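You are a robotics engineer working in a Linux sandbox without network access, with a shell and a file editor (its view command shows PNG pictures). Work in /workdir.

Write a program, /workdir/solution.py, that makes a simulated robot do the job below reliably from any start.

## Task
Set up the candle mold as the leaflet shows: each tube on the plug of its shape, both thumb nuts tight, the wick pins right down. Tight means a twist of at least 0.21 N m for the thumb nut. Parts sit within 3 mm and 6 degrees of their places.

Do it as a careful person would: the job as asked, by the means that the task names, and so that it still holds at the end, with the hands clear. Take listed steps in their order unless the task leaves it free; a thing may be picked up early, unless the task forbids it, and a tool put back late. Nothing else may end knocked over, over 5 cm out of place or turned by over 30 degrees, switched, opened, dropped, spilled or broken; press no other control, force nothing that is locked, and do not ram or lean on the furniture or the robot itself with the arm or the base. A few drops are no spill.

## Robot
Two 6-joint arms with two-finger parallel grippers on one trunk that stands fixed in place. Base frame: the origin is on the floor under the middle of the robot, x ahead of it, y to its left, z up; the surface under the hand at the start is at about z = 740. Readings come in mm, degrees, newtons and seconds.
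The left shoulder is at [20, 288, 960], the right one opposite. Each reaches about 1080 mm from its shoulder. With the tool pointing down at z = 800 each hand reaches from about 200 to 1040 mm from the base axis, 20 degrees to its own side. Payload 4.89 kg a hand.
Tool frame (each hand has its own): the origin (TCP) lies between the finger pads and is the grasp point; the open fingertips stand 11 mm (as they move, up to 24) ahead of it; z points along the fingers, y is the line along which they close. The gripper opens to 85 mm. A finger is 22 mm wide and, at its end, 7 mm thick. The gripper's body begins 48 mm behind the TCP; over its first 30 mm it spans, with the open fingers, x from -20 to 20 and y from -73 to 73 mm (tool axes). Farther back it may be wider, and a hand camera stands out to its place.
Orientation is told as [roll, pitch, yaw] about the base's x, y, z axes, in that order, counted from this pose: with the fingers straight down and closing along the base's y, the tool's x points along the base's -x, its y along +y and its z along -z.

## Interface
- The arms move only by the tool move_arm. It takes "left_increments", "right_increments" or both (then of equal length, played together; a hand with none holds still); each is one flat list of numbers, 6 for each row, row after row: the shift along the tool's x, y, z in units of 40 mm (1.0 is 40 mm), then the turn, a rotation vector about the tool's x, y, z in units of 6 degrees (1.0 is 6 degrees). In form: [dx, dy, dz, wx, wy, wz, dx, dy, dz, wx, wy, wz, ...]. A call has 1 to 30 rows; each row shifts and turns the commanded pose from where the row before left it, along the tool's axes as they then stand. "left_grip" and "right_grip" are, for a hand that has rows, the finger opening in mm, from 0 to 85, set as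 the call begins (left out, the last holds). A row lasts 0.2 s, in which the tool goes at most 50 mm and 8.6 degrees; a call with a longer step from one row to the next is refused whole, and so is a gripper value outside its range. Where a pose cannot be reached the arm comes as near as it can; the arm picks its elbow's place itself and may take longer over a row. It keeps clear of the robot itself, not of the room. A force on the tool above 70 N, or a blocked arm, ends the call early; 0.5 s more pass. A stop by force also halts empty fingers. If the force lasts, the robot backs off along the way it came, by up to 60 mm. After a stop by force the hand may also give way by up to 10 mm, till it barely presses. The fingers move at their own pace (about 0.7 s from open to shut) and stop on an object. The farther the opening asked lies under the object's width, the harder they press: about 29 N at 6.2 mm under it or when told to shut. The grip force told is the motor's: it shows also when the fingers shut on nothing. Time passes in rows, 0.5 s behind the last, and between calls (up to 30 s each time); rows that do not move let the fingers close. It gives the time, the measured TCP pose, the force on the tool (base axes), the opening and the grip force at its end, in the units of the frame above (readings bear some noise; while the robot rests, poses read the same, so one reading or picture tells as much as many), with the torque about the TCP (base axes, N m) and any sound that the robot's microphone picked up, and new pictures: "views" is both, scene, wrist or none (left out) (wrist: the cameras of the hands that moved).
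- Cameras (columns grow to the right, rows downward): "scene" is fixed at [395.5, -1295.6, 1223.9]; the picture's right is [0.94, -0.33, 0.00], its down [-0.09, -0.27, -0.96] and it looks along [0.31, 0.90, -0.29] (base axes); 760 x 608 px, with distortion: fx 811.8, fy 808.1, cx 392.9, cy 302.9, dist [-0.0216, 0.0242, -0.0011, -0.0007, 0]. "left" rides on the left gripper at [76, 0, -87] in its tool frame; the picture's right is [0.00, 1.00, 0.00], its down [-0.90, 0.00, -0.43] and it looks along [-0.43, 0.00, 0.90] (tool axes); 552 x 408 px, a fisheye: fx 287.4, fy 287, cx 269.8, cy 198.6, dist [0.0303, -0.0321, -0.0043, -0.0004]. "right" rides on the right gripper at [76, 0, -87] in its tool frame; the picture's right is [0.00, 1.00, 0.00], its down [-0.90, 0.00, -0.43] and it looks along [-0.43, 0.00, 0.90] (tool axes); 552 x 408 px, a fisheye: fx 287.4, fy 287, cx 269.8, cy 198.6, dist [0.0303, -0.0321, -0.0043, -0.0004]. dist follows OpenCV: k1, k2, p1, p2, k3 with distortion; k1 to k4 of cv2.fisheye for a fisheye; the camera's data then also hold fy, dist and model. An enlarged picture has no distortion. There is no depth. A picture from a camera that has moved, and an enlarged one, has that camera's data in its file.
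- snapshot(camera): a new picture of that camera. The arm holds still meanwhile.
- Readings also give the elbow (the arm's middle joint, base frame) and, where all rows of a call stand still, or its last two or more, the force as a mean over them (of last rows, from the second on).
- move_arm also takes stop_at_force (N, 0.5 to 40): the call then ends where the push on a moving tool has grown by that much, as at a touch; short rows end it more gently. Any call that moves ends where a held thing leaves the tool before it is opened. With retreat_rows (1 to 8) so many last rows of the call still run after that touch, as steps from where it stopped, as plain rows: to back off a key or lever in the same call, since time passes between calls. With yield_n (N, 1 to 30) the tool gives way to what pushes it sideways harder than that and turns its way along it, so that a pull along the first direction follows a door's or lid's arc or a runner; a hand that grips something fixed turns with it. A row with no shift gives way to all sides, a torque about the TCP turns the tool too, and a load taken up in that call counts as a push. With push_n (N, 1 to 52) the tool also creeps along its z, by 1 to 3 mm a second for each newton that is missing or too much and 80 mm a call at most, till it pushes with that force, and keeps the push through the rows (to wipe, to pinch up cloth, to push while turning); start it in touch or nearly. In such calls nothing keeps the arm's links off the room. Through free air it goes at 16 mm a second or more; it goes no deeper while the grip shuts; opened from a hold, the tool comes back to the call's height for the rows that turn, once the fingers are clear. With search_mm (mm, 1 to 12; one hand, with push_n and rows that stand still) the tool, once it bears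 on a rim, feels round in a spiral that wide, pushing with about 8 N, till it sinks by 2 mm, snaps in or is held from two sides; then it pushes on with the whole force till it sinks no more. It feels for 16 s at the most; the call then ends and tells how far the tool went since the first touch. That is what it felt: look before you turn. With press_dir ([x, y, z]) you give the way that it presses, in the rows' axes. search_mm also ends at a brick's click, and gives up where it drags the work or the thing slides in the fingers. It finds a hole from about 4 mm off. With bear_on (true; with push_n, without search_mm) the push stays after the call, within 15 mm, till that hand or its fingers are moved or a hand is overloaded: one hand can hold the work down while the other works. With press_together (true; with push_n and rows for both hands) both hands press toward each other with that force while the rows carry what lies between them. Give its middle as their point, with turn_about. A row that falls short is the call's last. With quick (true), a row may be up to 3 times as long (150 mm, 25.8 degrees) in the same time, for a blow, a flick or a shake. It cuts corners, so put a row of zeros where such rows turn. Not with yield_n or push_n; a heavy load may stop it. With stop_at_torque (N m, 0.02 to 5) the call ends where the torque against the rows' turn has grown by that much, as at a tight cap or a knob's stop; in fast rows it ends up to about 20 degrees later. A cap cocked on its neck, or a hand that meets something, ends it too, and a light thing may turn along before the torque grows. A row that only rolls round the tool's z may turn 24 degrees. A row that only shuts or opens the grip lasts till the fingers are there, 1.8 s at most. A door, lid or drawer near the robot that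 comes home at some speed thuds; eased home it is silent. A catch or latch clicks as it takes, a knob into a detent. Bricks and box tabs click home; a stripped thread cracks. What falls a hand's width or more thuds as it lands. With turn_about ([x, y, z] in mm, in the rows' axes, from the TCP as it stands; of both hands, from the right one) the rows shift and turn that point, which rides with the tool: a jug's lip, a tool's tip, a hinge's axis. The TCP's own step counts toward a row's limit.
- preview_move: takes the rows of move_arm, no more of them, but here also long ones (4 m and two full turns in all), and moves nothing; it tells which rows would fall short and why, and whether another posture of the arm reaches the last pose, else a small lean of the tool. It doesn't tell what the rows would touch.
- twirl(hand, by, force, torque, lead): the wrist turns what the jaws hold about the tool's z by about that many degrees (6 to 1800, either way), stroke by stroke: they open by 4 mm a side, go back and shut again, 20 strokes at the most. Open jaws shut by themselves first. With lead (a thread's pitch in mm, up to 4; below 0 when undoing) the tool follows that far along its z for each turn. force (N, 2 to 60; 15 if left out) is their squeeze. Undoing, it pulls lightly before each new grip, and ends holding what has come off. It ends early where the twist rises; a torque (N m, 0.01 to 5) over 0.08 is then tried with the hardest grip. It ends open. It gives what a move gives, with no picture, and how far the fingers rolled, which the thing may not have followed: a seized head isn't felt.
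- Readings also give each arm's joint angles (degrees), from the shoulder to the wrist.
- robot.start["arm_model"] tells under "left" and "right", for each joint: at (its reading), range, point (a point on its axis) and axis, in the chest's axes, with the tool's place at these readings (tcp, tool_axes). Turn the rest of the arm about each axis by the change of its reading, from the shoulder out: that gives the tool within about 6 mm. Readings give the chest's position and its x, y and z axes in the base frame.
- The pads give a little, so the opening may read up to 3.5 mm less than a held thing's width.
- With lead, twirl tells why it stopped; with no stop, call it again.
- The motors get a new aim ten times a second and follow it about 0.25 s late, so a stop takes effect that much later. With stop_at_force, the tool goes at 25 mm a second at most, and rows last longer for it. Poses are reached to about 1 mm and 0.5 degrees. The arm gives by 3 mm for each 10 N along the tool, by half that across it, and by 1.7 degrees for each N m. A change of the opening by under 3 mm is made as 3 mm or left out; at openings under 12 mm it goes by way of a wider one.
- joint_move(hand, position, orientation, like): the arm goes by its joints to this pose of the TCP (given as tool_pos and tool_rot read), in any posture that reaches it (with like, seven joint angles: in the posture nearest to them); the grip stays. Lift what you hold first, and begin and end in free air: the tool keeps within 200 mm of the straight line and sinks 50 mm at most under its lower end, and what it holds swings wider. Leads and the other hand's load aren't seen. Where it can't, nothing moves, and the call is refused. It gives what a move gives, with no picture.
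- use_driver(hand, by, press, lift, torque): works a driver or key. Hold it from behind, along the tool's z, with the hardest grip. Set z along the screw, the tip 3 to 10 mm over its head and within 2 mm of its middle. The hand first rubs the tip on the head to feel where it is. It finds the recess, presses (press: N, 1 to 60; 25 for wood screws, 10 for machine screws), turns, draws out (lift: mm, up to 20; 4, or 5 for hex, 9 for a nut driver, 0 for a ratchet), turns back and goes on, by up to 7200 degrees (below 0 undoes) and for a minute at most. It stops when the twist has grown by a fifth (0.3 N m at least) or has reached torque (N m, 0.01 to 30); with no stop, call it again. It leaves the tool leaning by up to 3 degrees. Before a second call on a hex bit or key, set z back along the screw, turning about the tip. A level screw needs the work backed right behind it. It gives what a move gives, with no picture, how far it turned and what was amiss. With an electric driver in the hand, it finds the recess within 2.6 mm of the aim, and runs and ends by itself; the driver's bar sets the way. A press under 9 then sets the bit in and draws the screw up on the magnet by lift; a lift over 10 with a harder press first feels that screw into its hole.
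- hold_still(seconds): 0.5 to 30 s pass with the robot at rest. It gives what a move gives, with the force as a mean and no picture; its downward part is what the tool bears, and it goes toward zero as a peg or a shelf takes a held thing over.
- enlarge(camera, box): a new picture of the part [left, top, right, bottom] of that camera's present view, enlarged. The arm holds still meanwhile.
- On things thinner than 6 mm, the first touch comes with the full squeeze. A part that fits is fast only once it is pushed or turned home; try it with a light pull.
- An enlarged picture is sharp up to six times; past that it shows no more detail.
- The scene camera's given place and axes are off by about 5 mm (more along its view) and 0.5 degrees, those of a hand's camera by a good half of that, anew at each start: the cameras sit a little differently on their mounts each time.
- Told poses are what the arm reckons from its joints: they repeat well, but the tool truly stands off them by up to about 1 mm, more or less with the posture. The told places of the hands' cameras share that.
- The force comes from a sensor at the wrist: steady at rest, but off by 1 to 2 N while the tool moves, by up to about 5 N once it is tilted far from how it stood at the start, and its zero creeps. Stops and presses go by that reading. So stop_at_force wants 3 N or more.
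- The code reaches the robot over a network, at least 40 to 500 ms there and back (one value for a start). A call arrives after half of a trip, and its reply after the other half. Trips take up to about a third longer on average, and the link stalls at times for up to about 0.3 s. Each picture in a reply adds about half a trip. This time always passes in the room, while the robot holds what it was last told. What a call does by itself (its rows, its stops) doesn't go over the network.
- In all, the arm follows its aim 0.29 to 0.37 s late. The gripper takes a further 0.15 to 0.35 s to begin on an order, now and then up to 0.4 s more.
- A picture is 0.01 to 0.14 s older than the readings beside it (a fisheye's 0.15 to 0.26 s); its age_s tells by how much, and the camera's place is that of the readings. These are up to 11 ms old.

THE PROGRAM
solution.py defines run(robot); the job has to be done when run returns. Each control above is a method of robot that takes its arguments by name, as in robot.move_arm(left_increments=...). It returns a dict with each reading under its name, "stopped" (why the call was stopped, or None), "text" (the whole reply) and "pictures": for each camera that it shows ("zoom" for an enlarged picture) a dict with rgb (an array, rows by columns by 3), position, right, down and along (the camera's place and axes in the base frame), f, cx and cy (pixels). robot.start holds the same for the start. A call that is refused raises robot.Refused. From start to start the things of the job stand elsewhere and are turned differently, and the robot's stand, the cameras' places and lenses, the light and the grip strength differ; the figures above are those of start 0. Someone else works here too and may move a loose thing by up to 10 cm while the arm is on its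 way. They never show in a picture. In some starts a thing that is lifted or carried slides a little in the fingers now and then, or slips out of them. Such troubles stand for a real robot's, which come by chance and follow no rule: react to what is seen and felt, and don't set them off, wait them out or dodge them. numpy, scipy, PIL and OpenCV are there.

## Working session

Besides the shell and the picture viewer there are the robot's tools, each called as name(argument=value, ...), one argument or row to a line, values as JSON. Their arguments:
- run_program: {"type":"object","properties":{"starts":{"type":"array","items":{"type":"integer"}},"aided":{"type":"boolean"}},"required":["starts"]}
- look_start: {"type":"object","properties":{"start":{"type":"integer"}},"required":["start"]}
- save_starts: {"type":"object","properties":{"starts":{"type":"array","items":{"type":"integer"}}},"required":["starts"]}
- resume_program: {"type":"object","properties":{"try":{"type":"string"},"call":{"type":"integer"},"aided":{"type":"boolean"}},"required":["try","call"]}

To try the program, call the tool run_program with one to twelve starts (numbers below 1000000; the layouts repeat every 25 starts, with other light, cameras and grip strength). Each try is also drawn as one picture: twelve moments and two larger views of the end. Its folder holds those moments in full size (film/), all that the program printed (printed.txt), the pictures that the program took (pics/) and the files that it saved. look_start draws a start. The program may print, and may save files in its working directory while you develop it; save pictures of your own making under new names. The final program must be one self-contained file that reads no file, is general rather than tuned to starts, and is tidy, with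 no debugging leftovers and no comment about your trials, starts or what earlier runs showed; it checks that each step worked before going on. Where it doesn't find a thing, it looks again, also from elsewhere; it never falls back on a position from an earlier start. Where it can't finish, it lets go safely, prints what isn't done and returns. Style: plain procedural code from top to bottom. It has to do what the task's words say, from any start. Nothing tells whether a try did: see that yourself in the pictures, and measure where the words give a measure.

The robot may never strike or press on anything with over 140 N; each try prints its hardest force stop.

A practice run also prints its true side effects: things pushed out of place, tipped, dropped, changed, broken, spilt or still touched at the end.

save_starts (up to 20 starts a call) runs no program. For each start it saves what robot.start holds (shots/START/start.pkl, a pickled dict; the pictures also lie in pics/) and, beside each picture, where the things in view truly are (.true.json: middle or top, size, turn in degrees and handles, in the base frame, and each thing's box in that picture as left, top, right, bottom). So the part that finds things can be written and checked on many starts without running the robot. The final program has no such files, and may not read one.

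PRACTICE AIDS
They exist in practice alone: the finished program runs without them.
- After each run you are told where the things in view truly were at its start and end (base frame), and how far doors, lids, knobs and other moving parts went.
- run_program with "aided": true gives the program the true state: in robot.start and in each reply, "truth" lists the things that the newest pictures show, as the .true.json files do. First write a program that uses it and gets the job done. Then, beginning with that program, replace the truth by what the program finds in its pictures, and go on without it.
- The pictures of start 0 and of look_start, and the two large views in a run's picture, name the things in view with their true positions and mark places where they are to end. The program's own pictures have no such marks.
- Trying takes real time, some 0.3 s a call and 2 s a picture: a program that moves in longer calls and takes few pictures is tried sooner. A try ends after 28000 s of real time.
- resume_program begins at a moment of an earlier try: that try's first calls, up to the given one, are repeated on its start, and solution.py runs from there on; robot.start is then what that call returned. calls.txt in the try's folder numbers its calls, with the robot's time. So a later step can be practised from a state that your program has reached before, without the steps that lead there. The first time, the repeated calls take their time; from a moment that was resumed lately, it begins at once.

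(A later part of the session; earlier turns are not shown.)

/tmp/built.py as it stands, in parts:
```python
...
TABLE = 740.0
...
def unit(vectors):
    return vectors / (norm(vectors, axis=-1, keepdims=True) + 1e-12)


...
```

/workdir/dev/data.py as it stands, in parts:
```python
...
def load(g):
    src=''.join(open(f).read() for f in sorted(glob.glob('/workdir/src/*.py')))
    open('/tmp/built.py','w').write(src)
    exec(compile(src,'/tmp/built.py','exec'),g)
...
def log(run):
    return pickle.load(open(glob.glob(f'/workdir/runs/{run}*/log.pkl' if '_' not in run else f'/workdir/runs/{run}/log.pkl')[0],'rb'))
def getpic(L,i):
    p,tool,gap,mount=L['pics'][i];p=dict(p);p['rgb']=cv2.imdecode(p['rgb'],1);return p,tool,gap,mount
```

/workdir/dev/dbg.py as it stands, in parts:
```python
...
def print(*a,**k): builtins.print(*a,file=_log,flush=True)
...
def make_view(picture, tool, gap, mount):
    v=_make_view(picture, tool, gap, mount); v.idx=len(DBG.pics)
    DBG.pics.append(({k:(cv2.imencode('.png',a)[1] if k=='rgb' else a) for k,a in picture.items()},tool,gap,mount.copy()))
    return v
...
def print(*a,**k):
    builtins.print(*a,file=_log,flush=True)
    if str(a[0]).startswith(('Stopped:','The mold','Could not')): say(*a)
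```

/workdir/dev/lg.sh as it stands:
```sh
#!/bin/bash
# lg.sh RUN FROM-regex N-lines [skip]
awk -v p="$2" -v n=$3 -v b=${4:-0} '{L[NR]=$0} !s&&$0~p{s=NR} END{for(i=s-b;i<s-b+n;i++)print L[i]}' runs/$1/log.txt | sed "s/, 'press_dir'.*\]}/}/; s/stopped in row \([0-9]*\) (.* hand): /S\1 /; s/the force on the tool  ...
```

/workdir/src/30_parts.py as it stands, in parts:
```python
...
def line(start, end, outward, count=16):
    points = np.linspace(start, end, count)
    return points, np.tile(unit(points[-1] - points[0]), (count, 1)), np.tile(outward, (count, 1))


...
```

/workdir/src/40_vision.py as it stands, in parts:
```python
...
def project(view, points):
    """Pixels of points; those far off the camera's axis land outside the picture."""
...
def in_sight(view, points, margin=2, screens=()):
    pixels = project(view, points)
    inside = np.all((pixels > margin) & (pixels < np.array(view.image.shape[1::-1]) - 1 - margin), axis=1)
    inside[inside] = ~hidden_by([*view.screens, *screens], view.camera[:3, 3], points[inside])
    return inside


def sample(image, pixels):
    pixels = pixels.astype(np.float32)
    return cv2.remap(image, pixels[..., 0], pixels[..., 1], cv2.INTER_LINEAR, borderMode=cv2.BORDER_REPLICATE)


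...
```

run_program(
  starts=[80,81,82,83,84,85,86,87,88,89,90,91],
)

```text
start 80: the program ran to its end; ended at 874 s after 449 calls; force stops 0; side effects: none; picture: runs/048_start80/film.png
truly, at the start (base frame, mm): mold base middle [654.0, -173.0, 805.0], turned -177.0 degrees; mold seal middle [820.0, -462.0, 762.0], turned -4.0 degrees; round mold tube middle [767.0, 177.0, 777.0], turned 130.0 degrees; hexagonal mold tube middle [720.0, 22.0, 777.0], turned -93.0 degrees; square mold tube middle [822.0, -52.0, 777.0], turned -114.0 degrees; clamp bar middle [815.0, -539.0, 760.0], turned -4.0 degrees; wick pin middle [891.0, -136.0, 802.0], turned -79.0 degrees; wick pin middle [898.0, -187.0, 802.0], turned -79.0 degrees; wick pin middle [909.0, -234.0, 802.0], turned -79.0 degrees; thumb nut middle [684.0, -390.0, 748.0], turned -175.0 degrees; thumb nut middle [716.0, -332.0, 748.0], turned -80.0 degrees; parts rest middle [818.0, -494.0, 747.0], turned -4.0 degrees
truly, at the end (base frame, mm): mold base middle [654.0, -173.0, 805.0], turned -177.0 degrees; mold seal middle [654.0, -172.0, 764.0], turned 3.0 degrees; round mold tube middle [584.0, -176.0, 801.0], turned 103.0 degrees; hexagonal mold tube middle [654.0, -172.0, 801.0], turned -118.0 degrees; square mold tube middle [724.0, -169.0, 801.0], turned -87.0 degrees; clamp bar middle [654.0, -172.0, 845.0], turned 3.0 degrees; wick pin middle [654.0, -173.0, 814.0], turned -92.0 degrees; wick pin middle [725.0, -169.0, 814.0], turned -59.0 degrees; wick pin middle [584.0, -176.0, 814.0], turned -61.0 degrees; thumb nut middle [779.0, -167.0, 859.0], turned 127.0 degrees; thumb nut middle [529.0, -179.0, 859.0], turned -62.0 degrees
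The mold is set up.

start 81: the program ran to its end; ended at 817 s after 445 calls; force stops 0; side effects: none; picture: runs/048_start81/film.png
truly, at the start (base frame, mm): mold base middle [690.0, -97.0, 805.0], turned 26.0 degrees; mold seal middle [875.0, -375.0, 762.0], turned -9.0 degrees; round mold tube middle [736.0, 209.0, 777.0], turned 16.0 degrees; hexagonal mold tube middle [704.0, 124.0, 777.0], turned 72.0 degrees; square mold tube middle [876.0, 246.0, 777.0], turned -48.0 degrees; clamp bar middle [737.0, -549.0, 746.0], turned 32.0 degrees; wick pin middle [905.0, -82.0, 802.0], turned -97.0 degrees; wick pin middle [897.0, -132.0, 802.0], turned -97.0 degrees; wick pin middle [893.0, -181.0, 802.0], turned -97.0 degrees; thumb nut middle [613.0, -267.0, 748.0], turned -148.0 degrees; thumb nut middle [912.0, -275.0, 748.0], turned 57.0 degrees
truly, at the end (base frame, mm): mold base middle [690.0, -98.0, 805.0], turned 26.0 degrees; mold seal middle [689.0, -98.0, 764.0], turned 26.0 degrees; round mold tube middle [626.0, -129.0, 801.0], turned -18.0 degrees; hexagonal mold tube middle [689.0, -98.0, 801.0], turned 86.0 degrees; square mold tube middle [752.0, -66.0, 801.0], turned -64.0 degrees; clamp bar middle [690.0, -98.0, 845.0], turned 26.0 degrees; wick pin middle [627.0, -129.0, 814.0], turned -115.0 degrees; wick pin middle [753.0, -68.0, 814.0], turned -94.0 degrees; wick pin middle [689.0, -97.0, 814.0], turned -87.0 degrees; thumb nut middle [577.0, -152.0, 859.0], turned -162.0 degrees; thumb nut middle [802.0, -43.0, 859.0], turned 12.0 degrees
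The mold is set up.

start 82: the program ran to its end; ended at 1017 s after 456 calls; force stops 0; side effects: none; picture: runs/048_start82/film.png
truly, at the start (base frame, mm): mold base middle [766.0, -48.0, 805.0], turned -103.0 degrees; mold seal middle [906.0, -397.0, 762.0], turned 6.0 degrees; round mold tube middle [900.0, 217.0, 777.0], turned 104.0 degrees; hexagonal mold tube middle [803.0, 156.0, 777.0], turned 87.0 degrees; square mold tube middle [952.0, 77.0, 777.0], turned 122.0 degrees; clamp bar middle [878.0, -597.0, 746.0], turned 131.0 degrees; wick pin middle [905.0, -206.0, 802.0], turned -74.0 degrees; wick pin middle [916.0, -256.0, 802.0], turned -74.0 degrees; wick pin middle [931.0, -302.0, 802.0], turned -74.0 degrees; thumb nut middle [666.0, -278.0, 748.0], turned -67.0 degrees; thumb nut middle [783.0, -316.0, 748.0], turned 96.0 degrees
truly, at the end (base frame, mm): mold base middle [766.0, -48.0, 805.0], turned -103.0 degrees; mold seal middle [766.0, -48.0, 764.0], turned 77.0 degrees; round mold tube middle [750.0, -116.0, 801.0], turned 62.0 degrees; hexagonal mold tube middle [766.0, -48.0, 801.0], turned 17.0 degrees; square mold tube middle [782.0, 20.0, 801.0], turned 77.0 degrees; clamp bar middle [766.0, -48.0, 845.0], turned -103.0 degrees; wick pin middle [781.0, 20.0, 814.0], turned -58.0 degrees; wick pin middle [750.0, -116.0, 814.0], turned -58.0 degrees; wick pin middle [765.0, -48.0, 814.0], turned -58.0 degrees; thumb nut middle [738.0, -170.0, 859.0], turned -38.0 degrees; thumb nut middle [794.0, 74.0, 859.0], turned 14.0 degrees
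t192 round tube is not where it was seen | The mold is set up.

start 83: the program ran to its end; ended at 1022 s after 488 calls; force stops 0; side effects: none; picture: runs/048_start83/film.png
truly, at the start (base frame, mm): mold base middle [715.0, -53.0, 805.0], turned 8.0 degrees; mold seal middle [709.0, -360.0, 762.0], turned -1.0 degrees; round mold tube middle [872.0, 293.0, 777.0], turned -107.0 degrees; hexagonal mold tube middle [676.0, 146.0, 777.0], turned -155.0 degrees; square mold tube middle [878.0, 89.0, 777.0], turned 22.0 degrees; clamp bar middle [999.0, -481.0, 746.0], turned -69.0 degrees; wick pin middle [957.0, -118.0, 802.0], turned -107.0 degrees; wick pin middle [940.0, -166.0, 802.0], turned -107.0 degrees; wick pin middle [927.0, -213.0, 802.0], turned -107.0 degrees; thumb nut middle [622.0, -311.0, 748.0], turned -87.0 degrees; thumb nut middle [783.0, -163.0, 748.0], turned 126.0 degrees; parts rest middle [724.0, -425.0, 747.0], turned 3.0 degrees
truly, at the end (base frame, mm): mold base middle [716.0, -53.0, 805.0], turned 8.0 degrees; mold seal middle [715.0, -53.0, 764.0], turned 8.0 degrees; round mold tube middle [646.0, -63.0, 801.0], turned -129.0 degrees; hexagonal mold tube middle [716.0, -53.0, 801.0], turned -172.0 degrees; square mold tube middle [785.0, -43.0, 801.0], turned 8.0 degrees; clamp bar middle [716.0, -53.0, 845.0], turned 8.0 degrees; wick pin middle [957.0, -118.0, 802.0], turned -107.0 degrees; wick pin middle [646.0, -63.0, 814.0], turned -100.0 degrees; wick pin middle [716.0, -53.0, 814.0], turned -84.0 degrees; thumb nut middle [592.0, -70.0, 859.0], turned -64.0 degrees; thumb nut middle [839.0, -35.0, 859.0], turned 65.0 degrees
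t259 held thing left tool; commanded pose | t971 arm was blocked (forearm on somethin | t975 arm was blocked (forearm on somethin | t980 arm was blocked; commanded pose is n | t985 arm was blocked; commanded pose is n | t988 arm was blocked; commanded pose is n | t993 arm was blocked (forearm on somethin | t996 arm was blocked; commanded pose is n | t1000 arm was blocked (forearm on somethin | t1004 arm was blocked; commanded pose is n | t1008 arm was blocked (forearm on somethin | t1012 arm was blocked; commanded pose is n | t1016 arm was blocked; commanded pose is n | Stopped: stopped in row 5 (left hand): the arm was blocked; the commanded pose is now the measured one. Not in place: wick pin. The thumb nuts are tight.

start 84: the program ran to its end; ended at 830 s after 442 calls; force stops 0; side effects: none; picture: runs/048_start84/film.png
truly, at the start (base frame, mm): mold base middle [696.0, -105.0, 805.0], turned -16.0 degrees; mold seal middle [991.0, -417.0, 748.0], turned 91.0 degrees; round mold tube middle [827.0, 287.0, 777.0], turned -155.0 degrees; hexagonal mold tube middle [909.0, 50.0, 777.0], turned -95.0 degrees; square mold tube middle [914.0, 158.0, 777.0], turned -63.0 degrees; clamp bar middle [625.0, -383.0, 746.0], turned -107.0 degrees; wick pin middle [920.0, -178.0, 802.0], turned -92.0 degrees; wick pin middle [917.0, -229.0, 802.0], turned -92.0 degrees; wick pin middle [917.0, -278.0, 802.0], turned -92.0 degrees; thumb nut middle [744.0, -295.0, 748.0], turned 29.0 degrees; thumb nut middle [856.0, -251.0, 748.0], turned 16.0 degrees
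truly, at the end (base frame, mm): mold base middle [696.0, -105.0, 805.0], turned -16.0 degrees; mold seal middle [696.0, -105.0, 764.0], turned 164.0 degrees; round mold tube middle [764.0, -124.0, 801.0], turned 175.0 degrees; hexagonal mold tube middle [696.0, -105.0, 801.0], turned -76.0 degrees; square mold tube middle [629.0, -87.0, 801.0], turned -105.0 degrees; clamp bar middle [696.0, -105.0, 845.0], turned 164.0 degrees; wick pin middle [763.0, -123.0, 814.0], turned -78.0 degrees; wick pin middle [696.0, -105.0, 814.0], turned -77.0 degrees; wick pin middle [628.0, -86.0, 814.0], turned -77.0 degrees; thumb nut middle [575.0, -72.0, 859.0], turned 44.0 degrees; thumb nut middle [816.0, -139.0, 859.0], turned -36.0 degrees
The mold is set up.

start 85: the program ran to its end; ended at 938 s after 480 calls; force stops 0; side effects: none; picture: runs/048_start85/film.png
truly, at the start (base frame, mm): mold base middle [758.0, -62.0, 805.0], turned -79.0 degrees; mold seal middle [803.0, -377.0, 762.0], turned 177.0 degrees; round mold tube middle [775.0, 290.0, 777.0], turned -72.0 degrees; hexagonal mold tube middle [744.0, 164.0, 777.0], turned -25.0 degrees; square mold tube middle [870.0, 139.0, 777.0], turned 100.0 degrees; clamp bar middle [906.0, -541.0, 755.0], turned -23.0 degrees; wick pin middle [932.0, -155.0, 802.0], turned -107.0 degrees; wick pin middle [915.0, -204.0, 802.0], turned -107.0 degrees; wick pin middle [903.0, -251.0, 802.0], turned -107.0 degrees; thumb nut middle [721.0, -273.0, 748.0], turned -108.0 degrees; thumb nut middle [777.0, -288.0, 748.0], turned -166.0 degrees; parts rest middle [774.0, -417.0, 747.0], turned -18.0 degrees; pin block middle [917.0, -204.0, 758.0], turned -107.0 degrees
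truly, at the end (base frame, mm): mold base middle [758.0, -62.0, 805.0], turned -79.0 degrees; mold seal middle [757.0, -62.0, 764.0], turned -79.0 degrees; round mold tube middle [744.0, 6.0, 801.0], turned -56.0 degrees; hexagonal mold tube middle [757.0, -62.0, 801.0], turned -79.0 degrees; square mold tube middle [771.0, -130.0, 801.0], turned 11.0 degrees; clamp bar middle [758.0, -63.0, 845.0], turned 101.0 degrees; wick pin middle [757.0, -63.0, 814.0], turned -134.0 degrees; wick pin middle [771.0, -131.0, 814.0], turned -96.0 degrees; wick pin middle [745.0, 7.0, 814.0], turned -80.0 degrees; thumb nut middle [734.0, 60.0, 859.0], turned -86.0 degrees; thumb nut middle [782.0, -185.0, 859.0], turned 145.0 degrees
t195 round tube did not come up | lay round | The mold is set up.

start 86: the program ran to its end; ended at 939 s after 443 calls; force stops 0; side effects: none; picture: runs/048_start86/film.png
truly, at the start (base frame, mm): mold base middle [674.0, -89.0, 805.0], turned 20.0 degrees; mold seal middle [894.0, -363.0, 762.0], turned 5.0 degrees; round mold tube middle [911.0, 262.0, 777.0], turned 100.0 degrees; hexagonal mold tube middle [876.0, 101.0, 777.0], turned -162.0 degrees; square mold tube middle [838.0, 191.0, 777.0], turned -84.0 degrees; clamp bar middle [876.0, -551.0, 746.0], turned -160.0 degrees; wick pin middle [888.0, -113.0, 802.0], turned -91.0 degrees; wick pin middle [885.0, -164.0, 802.0], turned -91.0 degrees; wick pin middle [886.0, -213.0, 802.0], turned -91.0 degrees; thumb nut middle [753.0, -276.0, 748.0], turned -121.0 degrees; thumb nut middle [863.0, -280.0, 748.0], turned 108.0 degrees; parts rest middle [897.0, -395.0, 747.0], turned 5.0 degrees; pin block middle [887.0, -165.0, 758.0], turned -91.0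 degrees
truly, at the end (base frame, mm): mold base middle [674.0, -90.0, 805.0], turned 20.0 degrees; mold seal middle [675.0, -90.0, 764.0], turned 21.0 degrees; round mold tube middle [609.0, -114.0, 801.0], turned 75.0 degrees; hexagonal mold tube middle [675.0, -89.0, 801.0], turned -100.0 degrees; square mold tube middle [740.0, -65.0, 801.0], turned -70.0 degrees; clamp bar middle [675.0, -90.0, 845.0], turned -160.0 degrees; wick pin middle [674.0, -89.0, 814.0], turned -85.0 degrees; wick pin middle [740.0, -65.0, 814.0], turned -85.0 degrees; wick pin middle [609.0, -114.0, 814.0], turned -86.0 degrees; thumb nut middle [557.0, -133.0, 859.0], turned -100.0 degrees; thumb nut middle [791.0, -46.0, 859.0], turned 131.0 degrees
The mold is set up.

start 87: the program ran to its end; ended at 906 s after 414 calls; force stops 0; side effects: none; picture: runs/048_start87/film.png
truly, at the start (base frame, mm): mold base middle [668.0, -108.0, 805.0], turned -145.0 degrees; mold seal middle [924.0, -373.0, 762.0], turned 7.0 degrees; round mold tube middle [833.0, 258.0, 777.0], turned -163.0 degrees; hexagonal mold tube middle [728.0, 137.0, 777.0], turned -64.0 degrees; square mold tube middle [861.0, 27.0, 777.0], turned 89.0 degrees; clamp bar middle [814.0, -556.0, 746.0], turned 172.0 degrees; wick pin middle [914.0, -91.0, 802.0], turned -81.0 degrees; wick pin middle [920.0, -142.0, 802.0], turned -81.0 degrees; wick pin middle [930.0, -190.0, 802.0], turned -81.0 degrees; thumb nut middle [727.0, -279.0, 748.0], turned 25.0 degrees; thumb nut middle [880.0, -264.0, 748.0], turned -73.0 degrees; parts rest middle [865.0, -402.0, 747.0], turned 1.0 degrees
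truly, at the end (base frame, mm): mold base middle [668.0, -108.0, 805.0], turned -145.0 degrees; mold seal middle [668.0, -107.0, 764.0], turned 35.0 degrees; round mold tube middle [611.0, -147.0, 801.0], turned -173.0 degrees; hexagonal mold tube middle [668.0, -108.0, 801.0], turned -85.0 degrees; square mold tube middle [726.0, -68.0, 801.0], turned 125.0 degrees; clamp bar middle [668.0, -107.0, 845.0], turned -145.0 degrees; wick pin middle [611.0, -148.0, 814.0], turned -76.0 degrees; wick pin middle [726.0, -68.0, 814.0], turned -76.0 degrees; wick pin middle [668.0, -108.0, 814.0], turned -60.0 degrees; thumb nut middle [565.0, -179.0, 859.0], turned 31.0 degrees; thumb nut middle [771.0, -36.0, 859.0], turned -130.0 degrees
The mold is set up.

start 88: the program ran to its end; ended at 1169 s after 348 calls; force stops 0; side effects: none; picture: runs/048_start88/film.png
truly, at the start (base frame, mm): mold base middle [684.0, -66.0, 805.0], turned 149.0 degrees; mold seal middle [860.0, -370.0, 762.0], turned -171.0 degrees; round mold tube middle [738.0, 218.0, 777.0], turned 179.0 degrees; hexagonal mold tube middle [850.0, 125.0, 777.0], turned 0.0 degrees; square mold tube middle [896.0, 230.0, 777.0], turned -78.0 degrees; clamp bar middle [811.0, -520.0, 746.0], turned 2.0 degrees; wick pin middle [969.0, -173.0, 802.0], turned -113.0 degrees; wick pin middle [946.0, -220.0, 802.0], turned -113.0 degrees; wick pin middle [929.0, -265.0, 802.0], turned -113.0 degrees; thumb nut middle [653.0, -245.0, 748.0], turned 32.0 degrees; thumb nut middle [784.0, -266.0, 748.0], turned -179.0 degrees; parts rest middle [874.0, -400.0, 747.0], turned 1.0 degrees
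truly, at the end (base frame, mm): mold base middle [684.0, -66.0, 805.0], turned 149.0 degrees; mold seal middle [684.0, -66.0, 764.0], turned 149.0 degrees; round mold tube middle [744.0, -101.0, 802.0], turned 151.0 degrees; hexagonal mold tube middle [684.0, -66.0, 802.0], turned -31.0 degrees; square mold tube middle [624.0, -30.0, 802.0], turned -121.0 degrees; clamp bar middle [811.0, -520.0, 746.0], turned 2.0 degrees; wick pin middle [969.0, -173.0, 802.0], turned -113.0 degrees; wick pin middle [946.0, -220.0, 802.0], turned -113.0 degrees; wick pin middle [929.0, -265.0, 802.0], turned -113.0 degrees; thumb nut middle [653.0, -245.0, 748.0], turned 32.0 degrees; thumb nut middle [784.0, -266.0, 748.0], turned -179.0 degrees
t218 held thing left tool; commanded pose | t488 a round tube is not to be seen | t546 a round tube is not to be seen | t603 a round tube is not to be seen | t663 a round tube is not to be seen | t720 a round tube is not to be seen | t779 a round tube is not to be seen | t837 a round tube is not to be seen | t898 a round tube is not to be seen | t979 round tube is not where it was seen | t1025 a round tube is not to be seen | t1083 a round tube is not to be seen | t1142 a round tube is not to be seen | Stopped: a round tube is not to be seen. Not in place: round tube, clamp bar, thumb nut, thumb nut, wick pin, wick pin, wick pin. The thumb nuts are not tight.

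start 89: the program ran to its end; ended at 937 s after 455 calls; force stops 0; side effects: none; picture: runs/048_start89/film.png
truly, at the start (base frame, mm): mold base middle [681.0, 103.0, 805.0], turned 90.0 degrees; mold seal middle [702.0, -156.0, 748.0], turned -167.0 degrees; round mold tube middle [901.0, 249.0, 777.0], turned -131.0 degrees; hexagonal mold tube middle [814.0, 152.0, 777.0], turned 65.0 degrees; square mold tube middle [948.0, 135.0, 777.0], turned -165.0 degrees; clamp bar middle [782.0, -386.0, 760.0], turned 167.0 degrees; wick pin middle [913.0, -124.0, 802.0], turned -87.0 degrees; wick pin middle [913.0, -175.0, 802.0], turned -87.0 degrees; wick pin middle [918.0, -224.0, 802.0], turned -87.0 degrees; thumb nut middle [769.0, -249.0, 748.0], turned -91.0 degrees; thumb nut middle [833.0, -246.0, 748.0], turned -97.0 degrees; parts rest middle [813.0, -371.0, 747.0], turned 18.0 degrees; pin block middle [915.0, -175.0, 758.0], turned -87.0 degrees
truly, at the end (base frame, mm): mold base middle [681.0, 103.0, 805.0], turned 90.0 degrees; mold seal middle [681.0, 103.0, 764.0], turned -90.0 degrees; round mold tube middle [682.0, 173.0, 801.0], turned -177.0 degrees; hexagonal mold tube middle [681.0, 102.0, 801.0], turned -30.0 degrees; square mold tube middle [680.0, 33.0, 801.0], turned 90.0 degrees; clamp bar middle [681.0, 103.0, 845.0], turned -90.0 degrees; wick pin middle [680.0, 103.0, 814.0], turned -74.0 degrees; wick pin middle [681.0, 173.0, 814.0], turned -132.0 degrees; wick pin middle [682.0, 33.0, 814.0], turned -37.0 degrees; thumb nut middle [681.0, -22.0, 859.0], turned -76.0 degrees; thumb nut middle [681.0, 228.0, 859.0], turned -115.0 degrees
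t220 hexagonal tube is not where it was s | The mold is set up.

start 90: the program ran to its end; ended at 1050 s after 514 calls; force stops 0; side effects: none; picture: runs/048_start90/film.png
truly, at the start (base frame, mm): mold base middle [799.0, -15.0, 805.0], turned -6.0 degrees; mold seal middle [924.0, -380.0, 762.0], turned -6.0 degrees; round mold tube middle [805.0, 234.0, 777.0], turned -96.0 degrees; hexagonal mold tube middle [724.0, 149.0, 777.0], turned -71.0 degrees; square mold tube middle [884.0, 127.0, 777.0], turned -166.0 degrees; clamp bar middle [812.0, -493.0, 746.0], turned 14.0 degrees; wick pin middle [931.0, -160.0, 802.0], turned -109.0 degrees; wick pin middle [913.0, -208.0, 802.0], turned -109.0 degrees; wick pin middle [899.0, -255.0, 802.0], turned -109.0 degrees; thumb nut middle [706.0, -197.0, 748.0], turned 143.0 degrees; thumb nut middle [785.0, -168.0, 748.0], turned 6.0 degrees
truly, at the end (base frame, mm): mold base middle [799.0, -20.0, 805.0], turned -8.0 degrees; mold seal middle [799.0, -21.0, 764.0], turned -8.0 degrees; round mold tube middle [729.0, -11.0, 801.0], turned -118.0 degrees; hexagonal mold tube middle [799.0, -21.0, 801.0], turned -68.0 degrees; square mold tube middle [868.0, -30.0, 801.0], turned 172.0 degrees; clamp bar middle [799.0, -21.0, 845.0], turned -8.0 degrees; wick pin middle [799.0, -20.0, 814.0], turned -102.0 degrees; wick pin middle [869.0, -30.0, 814.0], turned -87.0 degrees; wick pin middle [729.0, -11.0, 814.0], turned -87.0 degrees; thumb nut middle [923.0, -38.0, 859.0], turned 83.0 degrees; thumb nut middle [675.0, -3.0, 859.0], turned 14.0 degrees
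t328 fingers did not close on clamp bar | The mold is set up.

start 91: the program ran to its end; ended at 917 s after 429 calls; force stops 0; side effects: none; picture: runs/048_start91/film.png
truly, at the start (base frame, mm): mold base middle [696.0, -73.0, 805.0], turned 179.0 degrees; mold seal middle [738.0, -226.0, 748.0], turned 167.0 degrees; round mold tube middle [922.0, 229.0, 777.0], turned 20.0 degrees; hexagonal mold tube middle [801.0, 134.0, 777.0], turned 151.0 degrees; square mold tube middle [937.0, 123.0, 777.0], turned -169.0 degrees; clamp bar middle [858.0, -537.0, 760.0], turned 13.0 degrees; wick pin middle [927.0, -215.0, 802.0], turned -75.0 degrees; wick pin middle [938.0, -265.0, 802.0], turned -75.0 degrees; wick pin middle [953.0, -312.0, 802.0], turned -75.0 degrees; thumb nut middle [716.0, -319.0, 748.0], turned 100.0 degrees; thumb nut middle [814.0, -325.0, 748.0], turned 101.0 degrees; parts rest middle [848.0, -494.0, 747.0], turned 13.0 degrees; pin block middle [940.0, -265.0, 758.0], turned -75.0 degrees
truly, at the end (base frame, mm): mold base middle [696.0, -74.0, 805.0], turned 179.0 degrees; mold seal middle [696.0, -73.0, 764.0], turned 179.0 degrees; round mold tube middle [767.0, -75.0, 801.0], turned -11.0 degrees; hexagonal mold tube middle [697.0, -74.0, 801.0], turned 179.0 degrees; square mold tube middle [627.0, -72.0, 801.0], turned 179.0 degrees; clamp bar middle [696.0, -73.0, 845.0], turned -1.0 degrees; wick pin middle [767.0, -74.0, 814.0], turned -46.0 degrees; wick pin middle [696.0, -73.0, 814.0], turned -61.0 degrees; wick pin middle [626.0, -72.0, 814.0], turned -61.0 degrees; thumb nut middle [571.0, -71.0, 859.0], turned -154.0 degrees; thumb nut middle [821.0, -76.0, 859.0], turned 11.0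 degrees
The mold is set up.
```

```bash
cd /workdir; dev/lg.sh 048_start83 'arm was blocked' 24 8; echo; dev/lg.sh 048_start88 'held thing left' 16 8; echo;  dev/lg.sh 048_start90 'did not close' 12 5
```

```text
 gauged [16.64 -1.32 119.34 179.49 -8.98 -179.92]
 hover [0.07 0.35 118.6 -0.1 -0.22 15.12]
 t960 right {'saf': 5} [714.2, -53.2, 878.5] F [0.3, 0.8, 1.0] M [-0.08, -0.03, -0.01] gap 14.4 33.4 S11 
 touch [0.6 0.49 18. -0.1 -0.22 15.12]
 t962 right {'right_grip': 27.0} [714.1, -53.2, 878.4] F [-0.2, 0.7, 0.3] M [-0.08, -0.05, -0.01] gap 27.4 0.2 
 fit#1183 pin pics[95] share 0.53 [715.96 -53.11 758.5 -0.06 -0.08 22.86] d [-0.3 0.19 0.47 -0.06 -0.08 0. ]
== mark 447 pin t=964 real=1779
pin grip 42.6 left 15.0 [1017.38 458.6 768.39 180. -30. -49.87]
 t971 left {'left_grip': 40.0} [591.3, 496.1, 1029.1] F [0.2, 1.6, -0.3] M [-0.24, 0.01, -0.01] gap 40.3 0.0 S11 the arm was blocked (forearm on something outside); 
 TROUBLE t971 n449 S11 the arm was blocked (forearm on something outside); the commanded pose is now the measure
== mark 451 pin t=973 real=1792
pin grip 42.6 left 15.0 [1017.38 458.6 768.39 180. -30. -49.87]
 t975 left {'left_grip': 40.0} [596.7, 494.9, 1030.9] F [-1.5, 0.9, 1.9] M [-0.18, -0.16, -0.02] gap 40.3 0.1 S4 the arm was blocked (forearm on something outside); 
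 TROUBLE t975 n452 S4 the arm was blocked (forearm on something outside); the commanded pose is now the measured
== mark 454 pin t=978 real=1796
pin grip 42.6 left 15.0 [1017.38 458.6 768.39 180. -30. -49.87]
 t980 left {'left_grip': 40.0} [594.8, 483.5, 1030.0] F [0.2, 1.4, -0.4] M [-0.19, 0.03, -0.01] gap 40.3 0.0 S3 the arm was blocked; the commanded pose is now the me
 TROUBLE t980 n455 S3 the arm was blocked; the commanded pose is now the measured one
== mark 457 pin t=983 real=1801
pin grip 42.6 left 15.0 [1017.38 458.6 768.39 180. -30. -49.87]
 t985 left {'left_grip': 40.0} [614.8, 484.7, 1025.6] F [0.2, 1.7, -0.8] M [-0.23, 0.0, -0.02] gap 40.3 0.0 S4 the arm was blocked; the commanded pose is now the mea
 TROUBLE t985 n458 S4 the arm was blocked; the commanded pose is now the measured one
== mark 460 pin t=987 real=1805
pin grip 42.6 left 15.0 [1017.38 458.6 768.39 180. -30. -49.87]

 fit#191 seal pics[21] share 0.75 [683.67 -66.18 756.14 0.13 0.03 148.86] d [0.58 0.06 0.13 0.09 0.03 0.02]
== mark 58 round t=176 real=288
round grip 0.0 left 50.0 [736.7 218.31 805.93 -179.98 0.03 -180. ]
 fit#193 round pics[22] share 0.85 [736.85 218.03 740.43 -0.07 -0.04 0. ] d [0.11 -0.26 0.69 -0.05 -0.01 0. ]
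 t199 left {'left_grip': 0.0} [736.1, 218.0, 807.4] F [-0.2, 0.1, 3.3] M [0.01, 0.02, -0.04] gap 49.1 23.8 
 fit#195 round pics[23] share 0.83 [736.79 218.81 898.61 -0.02 -0.1 0.4 ] d [0.81 0.39 -0.49 -0.12 -0.2 0. ]
 in hand [-0.81 0.39 66.69 179.88 0.2 180. ] gap 49.1 22.9
 fit#197 base pics[24] share 0.93 [682.93 -65.74 740.14 0. -0.03 -30.74] d [-1.43 -0.05 0.14 0. -0.03 0.41]
 t218 left {'saf': 8} [742.3, -101.3, 942.4] F [-0.3, 0.2, 0.4] M [-0.04, -0.02, -0.02] gap 16.8 1.8 S3 the held thing left the tool; the commanded pose is now the m
 TROUBLE t218 n73 S3 the held thing left the tool; the commanded pose is now the measured one
 t222 left {'left_grip': 12.0} [742.4, -101.3, 942.4] F [-0.1, 0.2, 0.2] M [-0.03, 0.0, -0.01] gap 12.0 0.0 
== mark 76 round t=223 real=359
 found round:lost hex:table square:table bar:table nut:table nut:table pin:table pin:table pin:table
hex grip 0.1 left 50.0 [849.91 126.53 805.86 -179.94 0.05 -179.08]
 fit#359 hex pics[31] share 0.82 [848.65 125.17 740.65 -0.06 -0.06 0.3 ] d [-1.34 -1.26 0.99 0. -0.02 -0.62]
 t302 left {'left_grip': 0.0} [848.1, 125.0, 807.3] F [-0.1, 0.1, 0.5] M [0.01, 0.0, 0.0] gap 50.0 23.6 

== mark 127 bar t=306 real=544
bar grip 3.0 right 24.0 [810.6 -494.19 765.64 -179.81 0.09 -166.1 ]
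 fit#230 bar pics[38] share 0.84 [810.97 -494.27 739.97 -0.18 -0.25 13.91] d [0.29 -0.08 0.71 0.01 -0.16 0. ]
 t327 right {'saf': 5} [811.6, -494.9, 776.4] F [-1.0, 0.4, 0.9] M [-0.03, -0.09, 0.02] gap 36.4 0.5 S4 
 t328 right {'right_grip': 36.0} [811.6, -494.9, 776.4] F [-0.2, 0.4, 0.1] M [-0.05, -0.03, 0.02] gap 36.4 0.0 
 TROUBLE t328 n134 the fingers did not close on the clamp bar
== mark 136 bar t=332 real=576
bar grip 5.5 right 24.0 [830.25 -489.41 766.43 -179.82 0.25 -166.09]
 fit#234 bar pics[39, 40] share 0.67 [811.01 -494.23 740.07 0.03 -0.08 13.88] d [0.05 0.03 0.11 0.21 0.17 -0.02]
 t352 right {'right_grip': 0.0} [830.4, -489.6, 766.2] F [-0.8, 0.6, -0.6] M [-0.07, -0.21, 0.0] gap 24.1 28.5 
 fit#272 bar pics[41] share 0.92 [810.66 -494.89 899.86 -0.54 -0.1 13.88] d [-0.26 -0.67 0.32 -0.84 0.1 -0.12]
 in hand [20.26 -0.67 26.06 179.16 -0.1 -179.88] gap 24.1 28.7
```

View /workdir/runs/048_start83/film.png

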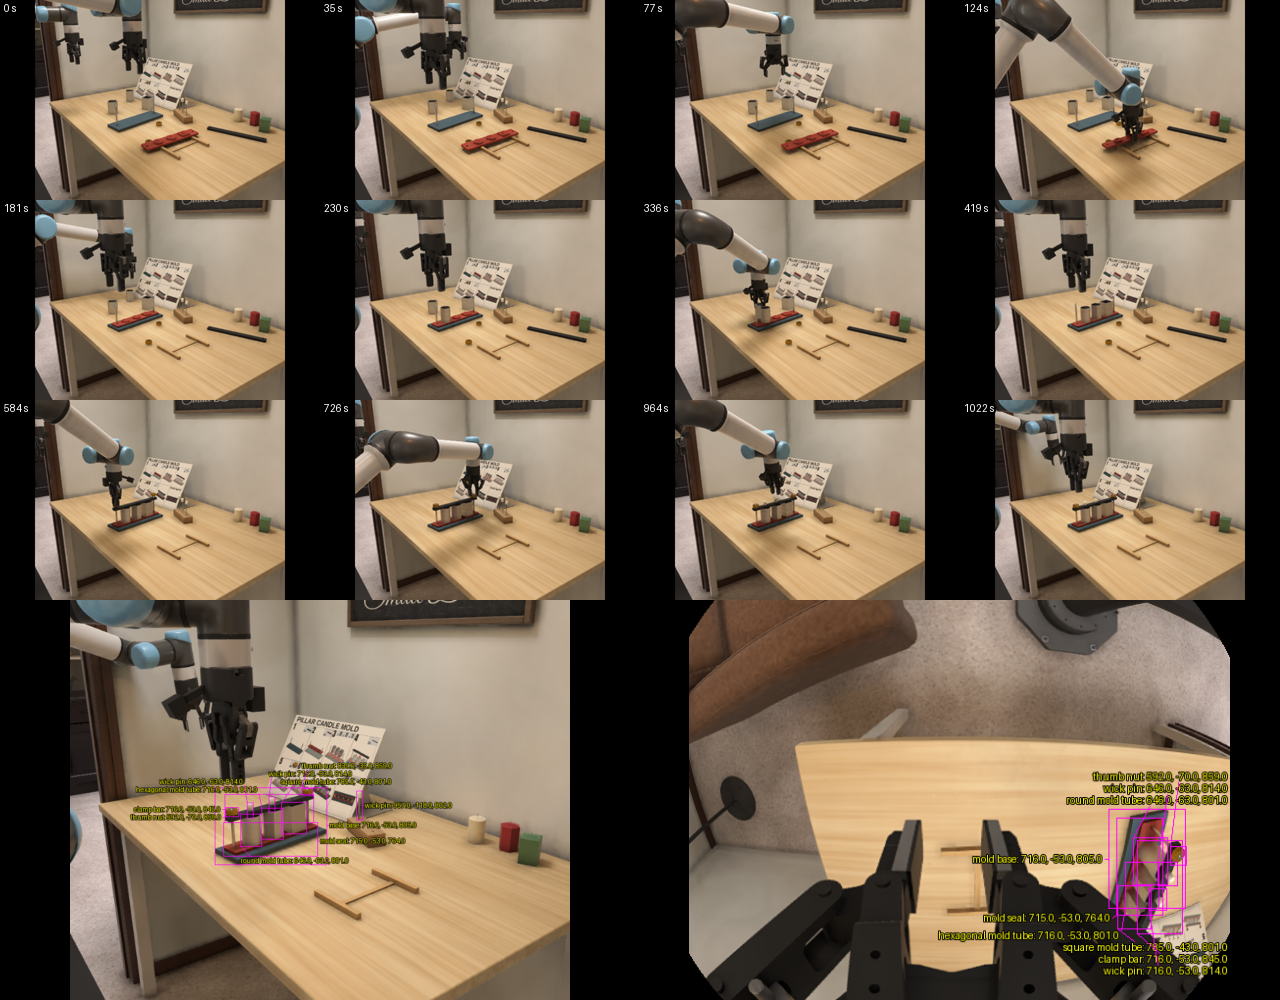

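```bash
cd /workdir && grep -n "found" runs/048_start83/log.txt | cut -c1-200; for r in runs/036* runs/048*; do grep -h "found" $r/log.txt | grep -E "lost|\[" | sed "s|^|${r#runs/} |; s/ [a-z]*:table\b\( \|$\)/ /g; s/ [a-z]*:table\b\( \|$\)/ /g; s/  */ /g" | cut -c1-150; done | uniq -c; python3 - <<'E'
import sys;sys.path.insert(0,'dev')
from data import *
L=log('048_start83')
for i,f in enumerate(L['fits']):
    if f['kind']=='pin' and len(f['views'])==1 and f['slack']==(5,5,4,1,0.5,1) and f['views'][0]>25 and f['share']>.2: print(i,f['views'],round(f['share'],2),f['pose'][:3,3].round(),f['pose'][2,2].round(2))
E
```

```text
1:  found seal:table round:table hex:table square:table bar:table nut:table nut:table pin:table pin:table pin:table
51:  found hex:table square:table bar:table nut:table nut:table pin:table pin:table pin:lost
256:  found pin:table pin:table pin:table[960. 527. 773. 104.  -3.  39.]
      1 036_start70 found seal:lost bar:table pin:table pin:lost
      1 036_start70 found seal:lost bar:table pin:table[ 987. 15. 744. 88. 0. -177.] pin:table[ 987. 2. 749. 88. -0. -178.]
      1 036_start70 found seal:lost bar:table pin:table[1017. 197. 774. 104. 0. 4.] pin:table[ 980. 7. 751. 91. -5. -176.]
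      1 036_start70 found seal:lost bar:table pin:table[ 985. 13. 750. 92. 1. -178.] 
      1 036_start70 found seal:lost bar:table pin:table pin:table[970. 28. 793. 116. 1. 173.]
      1 036_start70 found seal:lost bar:table pin:table[ 987. 15. 743. 88. -0. -177.] 
      1 036_start70 found seal:lost bar:table pin:table[1030. 181. 763. 90. 0. -7.] pin:table[ 984. 14. 745. 89. -0. -178.]
      1 036_start70 found seal:lost bar:table pin:table pin:table[ 985. 14. 750. 92. -0. -178.]
      1 036_start70 found seal:lost bar:table pin:table[969. 25. 796. 118. 2. 173.] 
      1 036_start70 found seal:lost bar:table pin:table[ 988. 16. 742. 87. -0. -177.] 
      1 036_start70 found seal:lost bar:table pin:table[1071. -38. 717. 63. 1. -162.] pin:table[ 980. 4. 751. 91. -5. -176.]
      1 036_start72 found square:table[ 961. 30. 765. 90. -0. -103.] pin:table 
      9 036_start76 found seal:lost bar:table pin:table 
      1 036_start78 found square:table pin:table pin:lost
      1 048_start83 found nut:table pin:lost
      1 048_start83 found pin:table[960. 527. 773. 104. -3. 39.]
      1 048_start85 found round:table[ 777. 204. 765. 90. 0. -179.] nut:table pin:table
      1 048_start88 found round:lost nut:table pin:table
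      1 048_start88 found round:lost nut:table 
      8 048_start88 found round:lost pin:table 
      1 048_start88 found round:table[1007. 28. 766. 90. -0. 174.] pin:table 
      3 048_start88 found round:lost[1007. 28. 766. 90. -0. 174.] pin:table 
382 [32] 0.76 [ 929. -212.  746.] 1.0
384 [32] 0.46 [ 936. -164.  746.] 1.0
386 [34] 0.33 [929. 352. 746.] 1.0
388 [34] 0.21 [920. 326. 745.] 1.0
391 [33] 0.3 [948. 284. 746.] 1.0
637 [83] 0.36 [ 939. -165.  745.] 1.0
638 [85] 0.7 [ 940. -165.  745.] 1.0
639 [81] 0.59 [ 939. -167.  746.] 1.0
641 [83] 0.41 [ 926. -211.  744.] 1.0
642 [81] 0.61 [ 927. -214.  746.] 1.0
643 [85] 0.68 [ 927. -211.  745.] 1.0
645 [85] 0.35 [952. 314. 746.] 1.0
651 [85] 0.3 [939. 295. 746.] 1.0
713 [81] 0.42 [959. 527. 773.] -0.25
775 [81] 0.23 [973. 298. 754.] -0.07
776 [85] 0.48 [973. 298. 756.] -0.07
838 [85] 0.32 [962. 265. 765.] -0.17
900 [85] 0.35 [942. 229. 781.] -0.32
962 [81] 0.27 [964. 378. 787.] -0.21
1024 [85] 0.32 [950. 283. 798.] -0.32
1086 [85] 0.33 [960. 256. 789.] -0.25
1148 [81] 0.35 [959. 514. 793.] -0.26
1150 [83] 0.41 [ 926. -211.  744.] 1.0
1151 [81] 0.61 [ 927. -214.  746.] 1.0
1152 [85] 0.67 [ 927. -211.  745.] 1.0
1154 [83] 0.37 [ 936. -164.  745.] 1.0
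1155 [85] 0.58 [ 937. -164.  745.] 1.0
1156 [81] 0.52 [ 937. -167.  746.] 1.0
1158 [83] 0.37 [ 941. -166.  745.] 1.0
1159 [85] 0.79 [ 941. -165.  745.] 1.0
1160 [81] 0.62 [ 941. -167.  746.] 1.0Traceback (most recent call last):
  File "<stdin>", line 5, in <module>
ValueError: The truth value of an array with more than one element is ambiguous. Use a.any() or a.all()
```

```bash
cd /workdir && cat > dev/t_wall.py <<'E'
import sys;sys.path.insert(0,'dev')
from data import *
load(globals())
ims=[]
for r,ns in (('048_start83',range(6)),('048_start85',range(6)),('048_start89',range(6))):
    L=log(r);views=[make_view(*getpic(L,i)) for i in ns]
    grid=np.stack(np.meshgrid(np.arange(300,1300,2.),np.arange(-1000,800,2.),[TABLE]),-1)[:,:,0]
    tot=0;W=1e-3
    for v in views:
        w=unit(v.camera[:3,3]-grid)[...,2]**6*in_sight(v,grid.reshape(-1,3)).reshape(grid.shape[:2])
        tot=tot+w[...,None]*sample(v.image,project(v,grid));W=W+w
    im=(tot/W[...,None]).astype(np.uint8)[::-1,:,::-1].copy()
    for y in range(-800,800,100): cv2.putText(im,str(y),(0,int((800-y)/2)),0,.4,(0,0,255));cv2.line(im,(0,int((800-y)/2)),(499,int((800-y)/2)),(0,0,255) if y%400==0 else (128,128,128))
    for x in range(400,1300,100): cv2.putText(im,str(x),(int((x-300)/2),890),0,.4,(0,0,255));cv2.line(im,(int((x-300)/2),0),(int((x-300)/2),899),(128,128,128))
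    ims.append(im)
cv2.imwrite('v/s.jpg',np.hstack(ims))
E
python3 dev/t_wall.py
```

```text
(no output)
```

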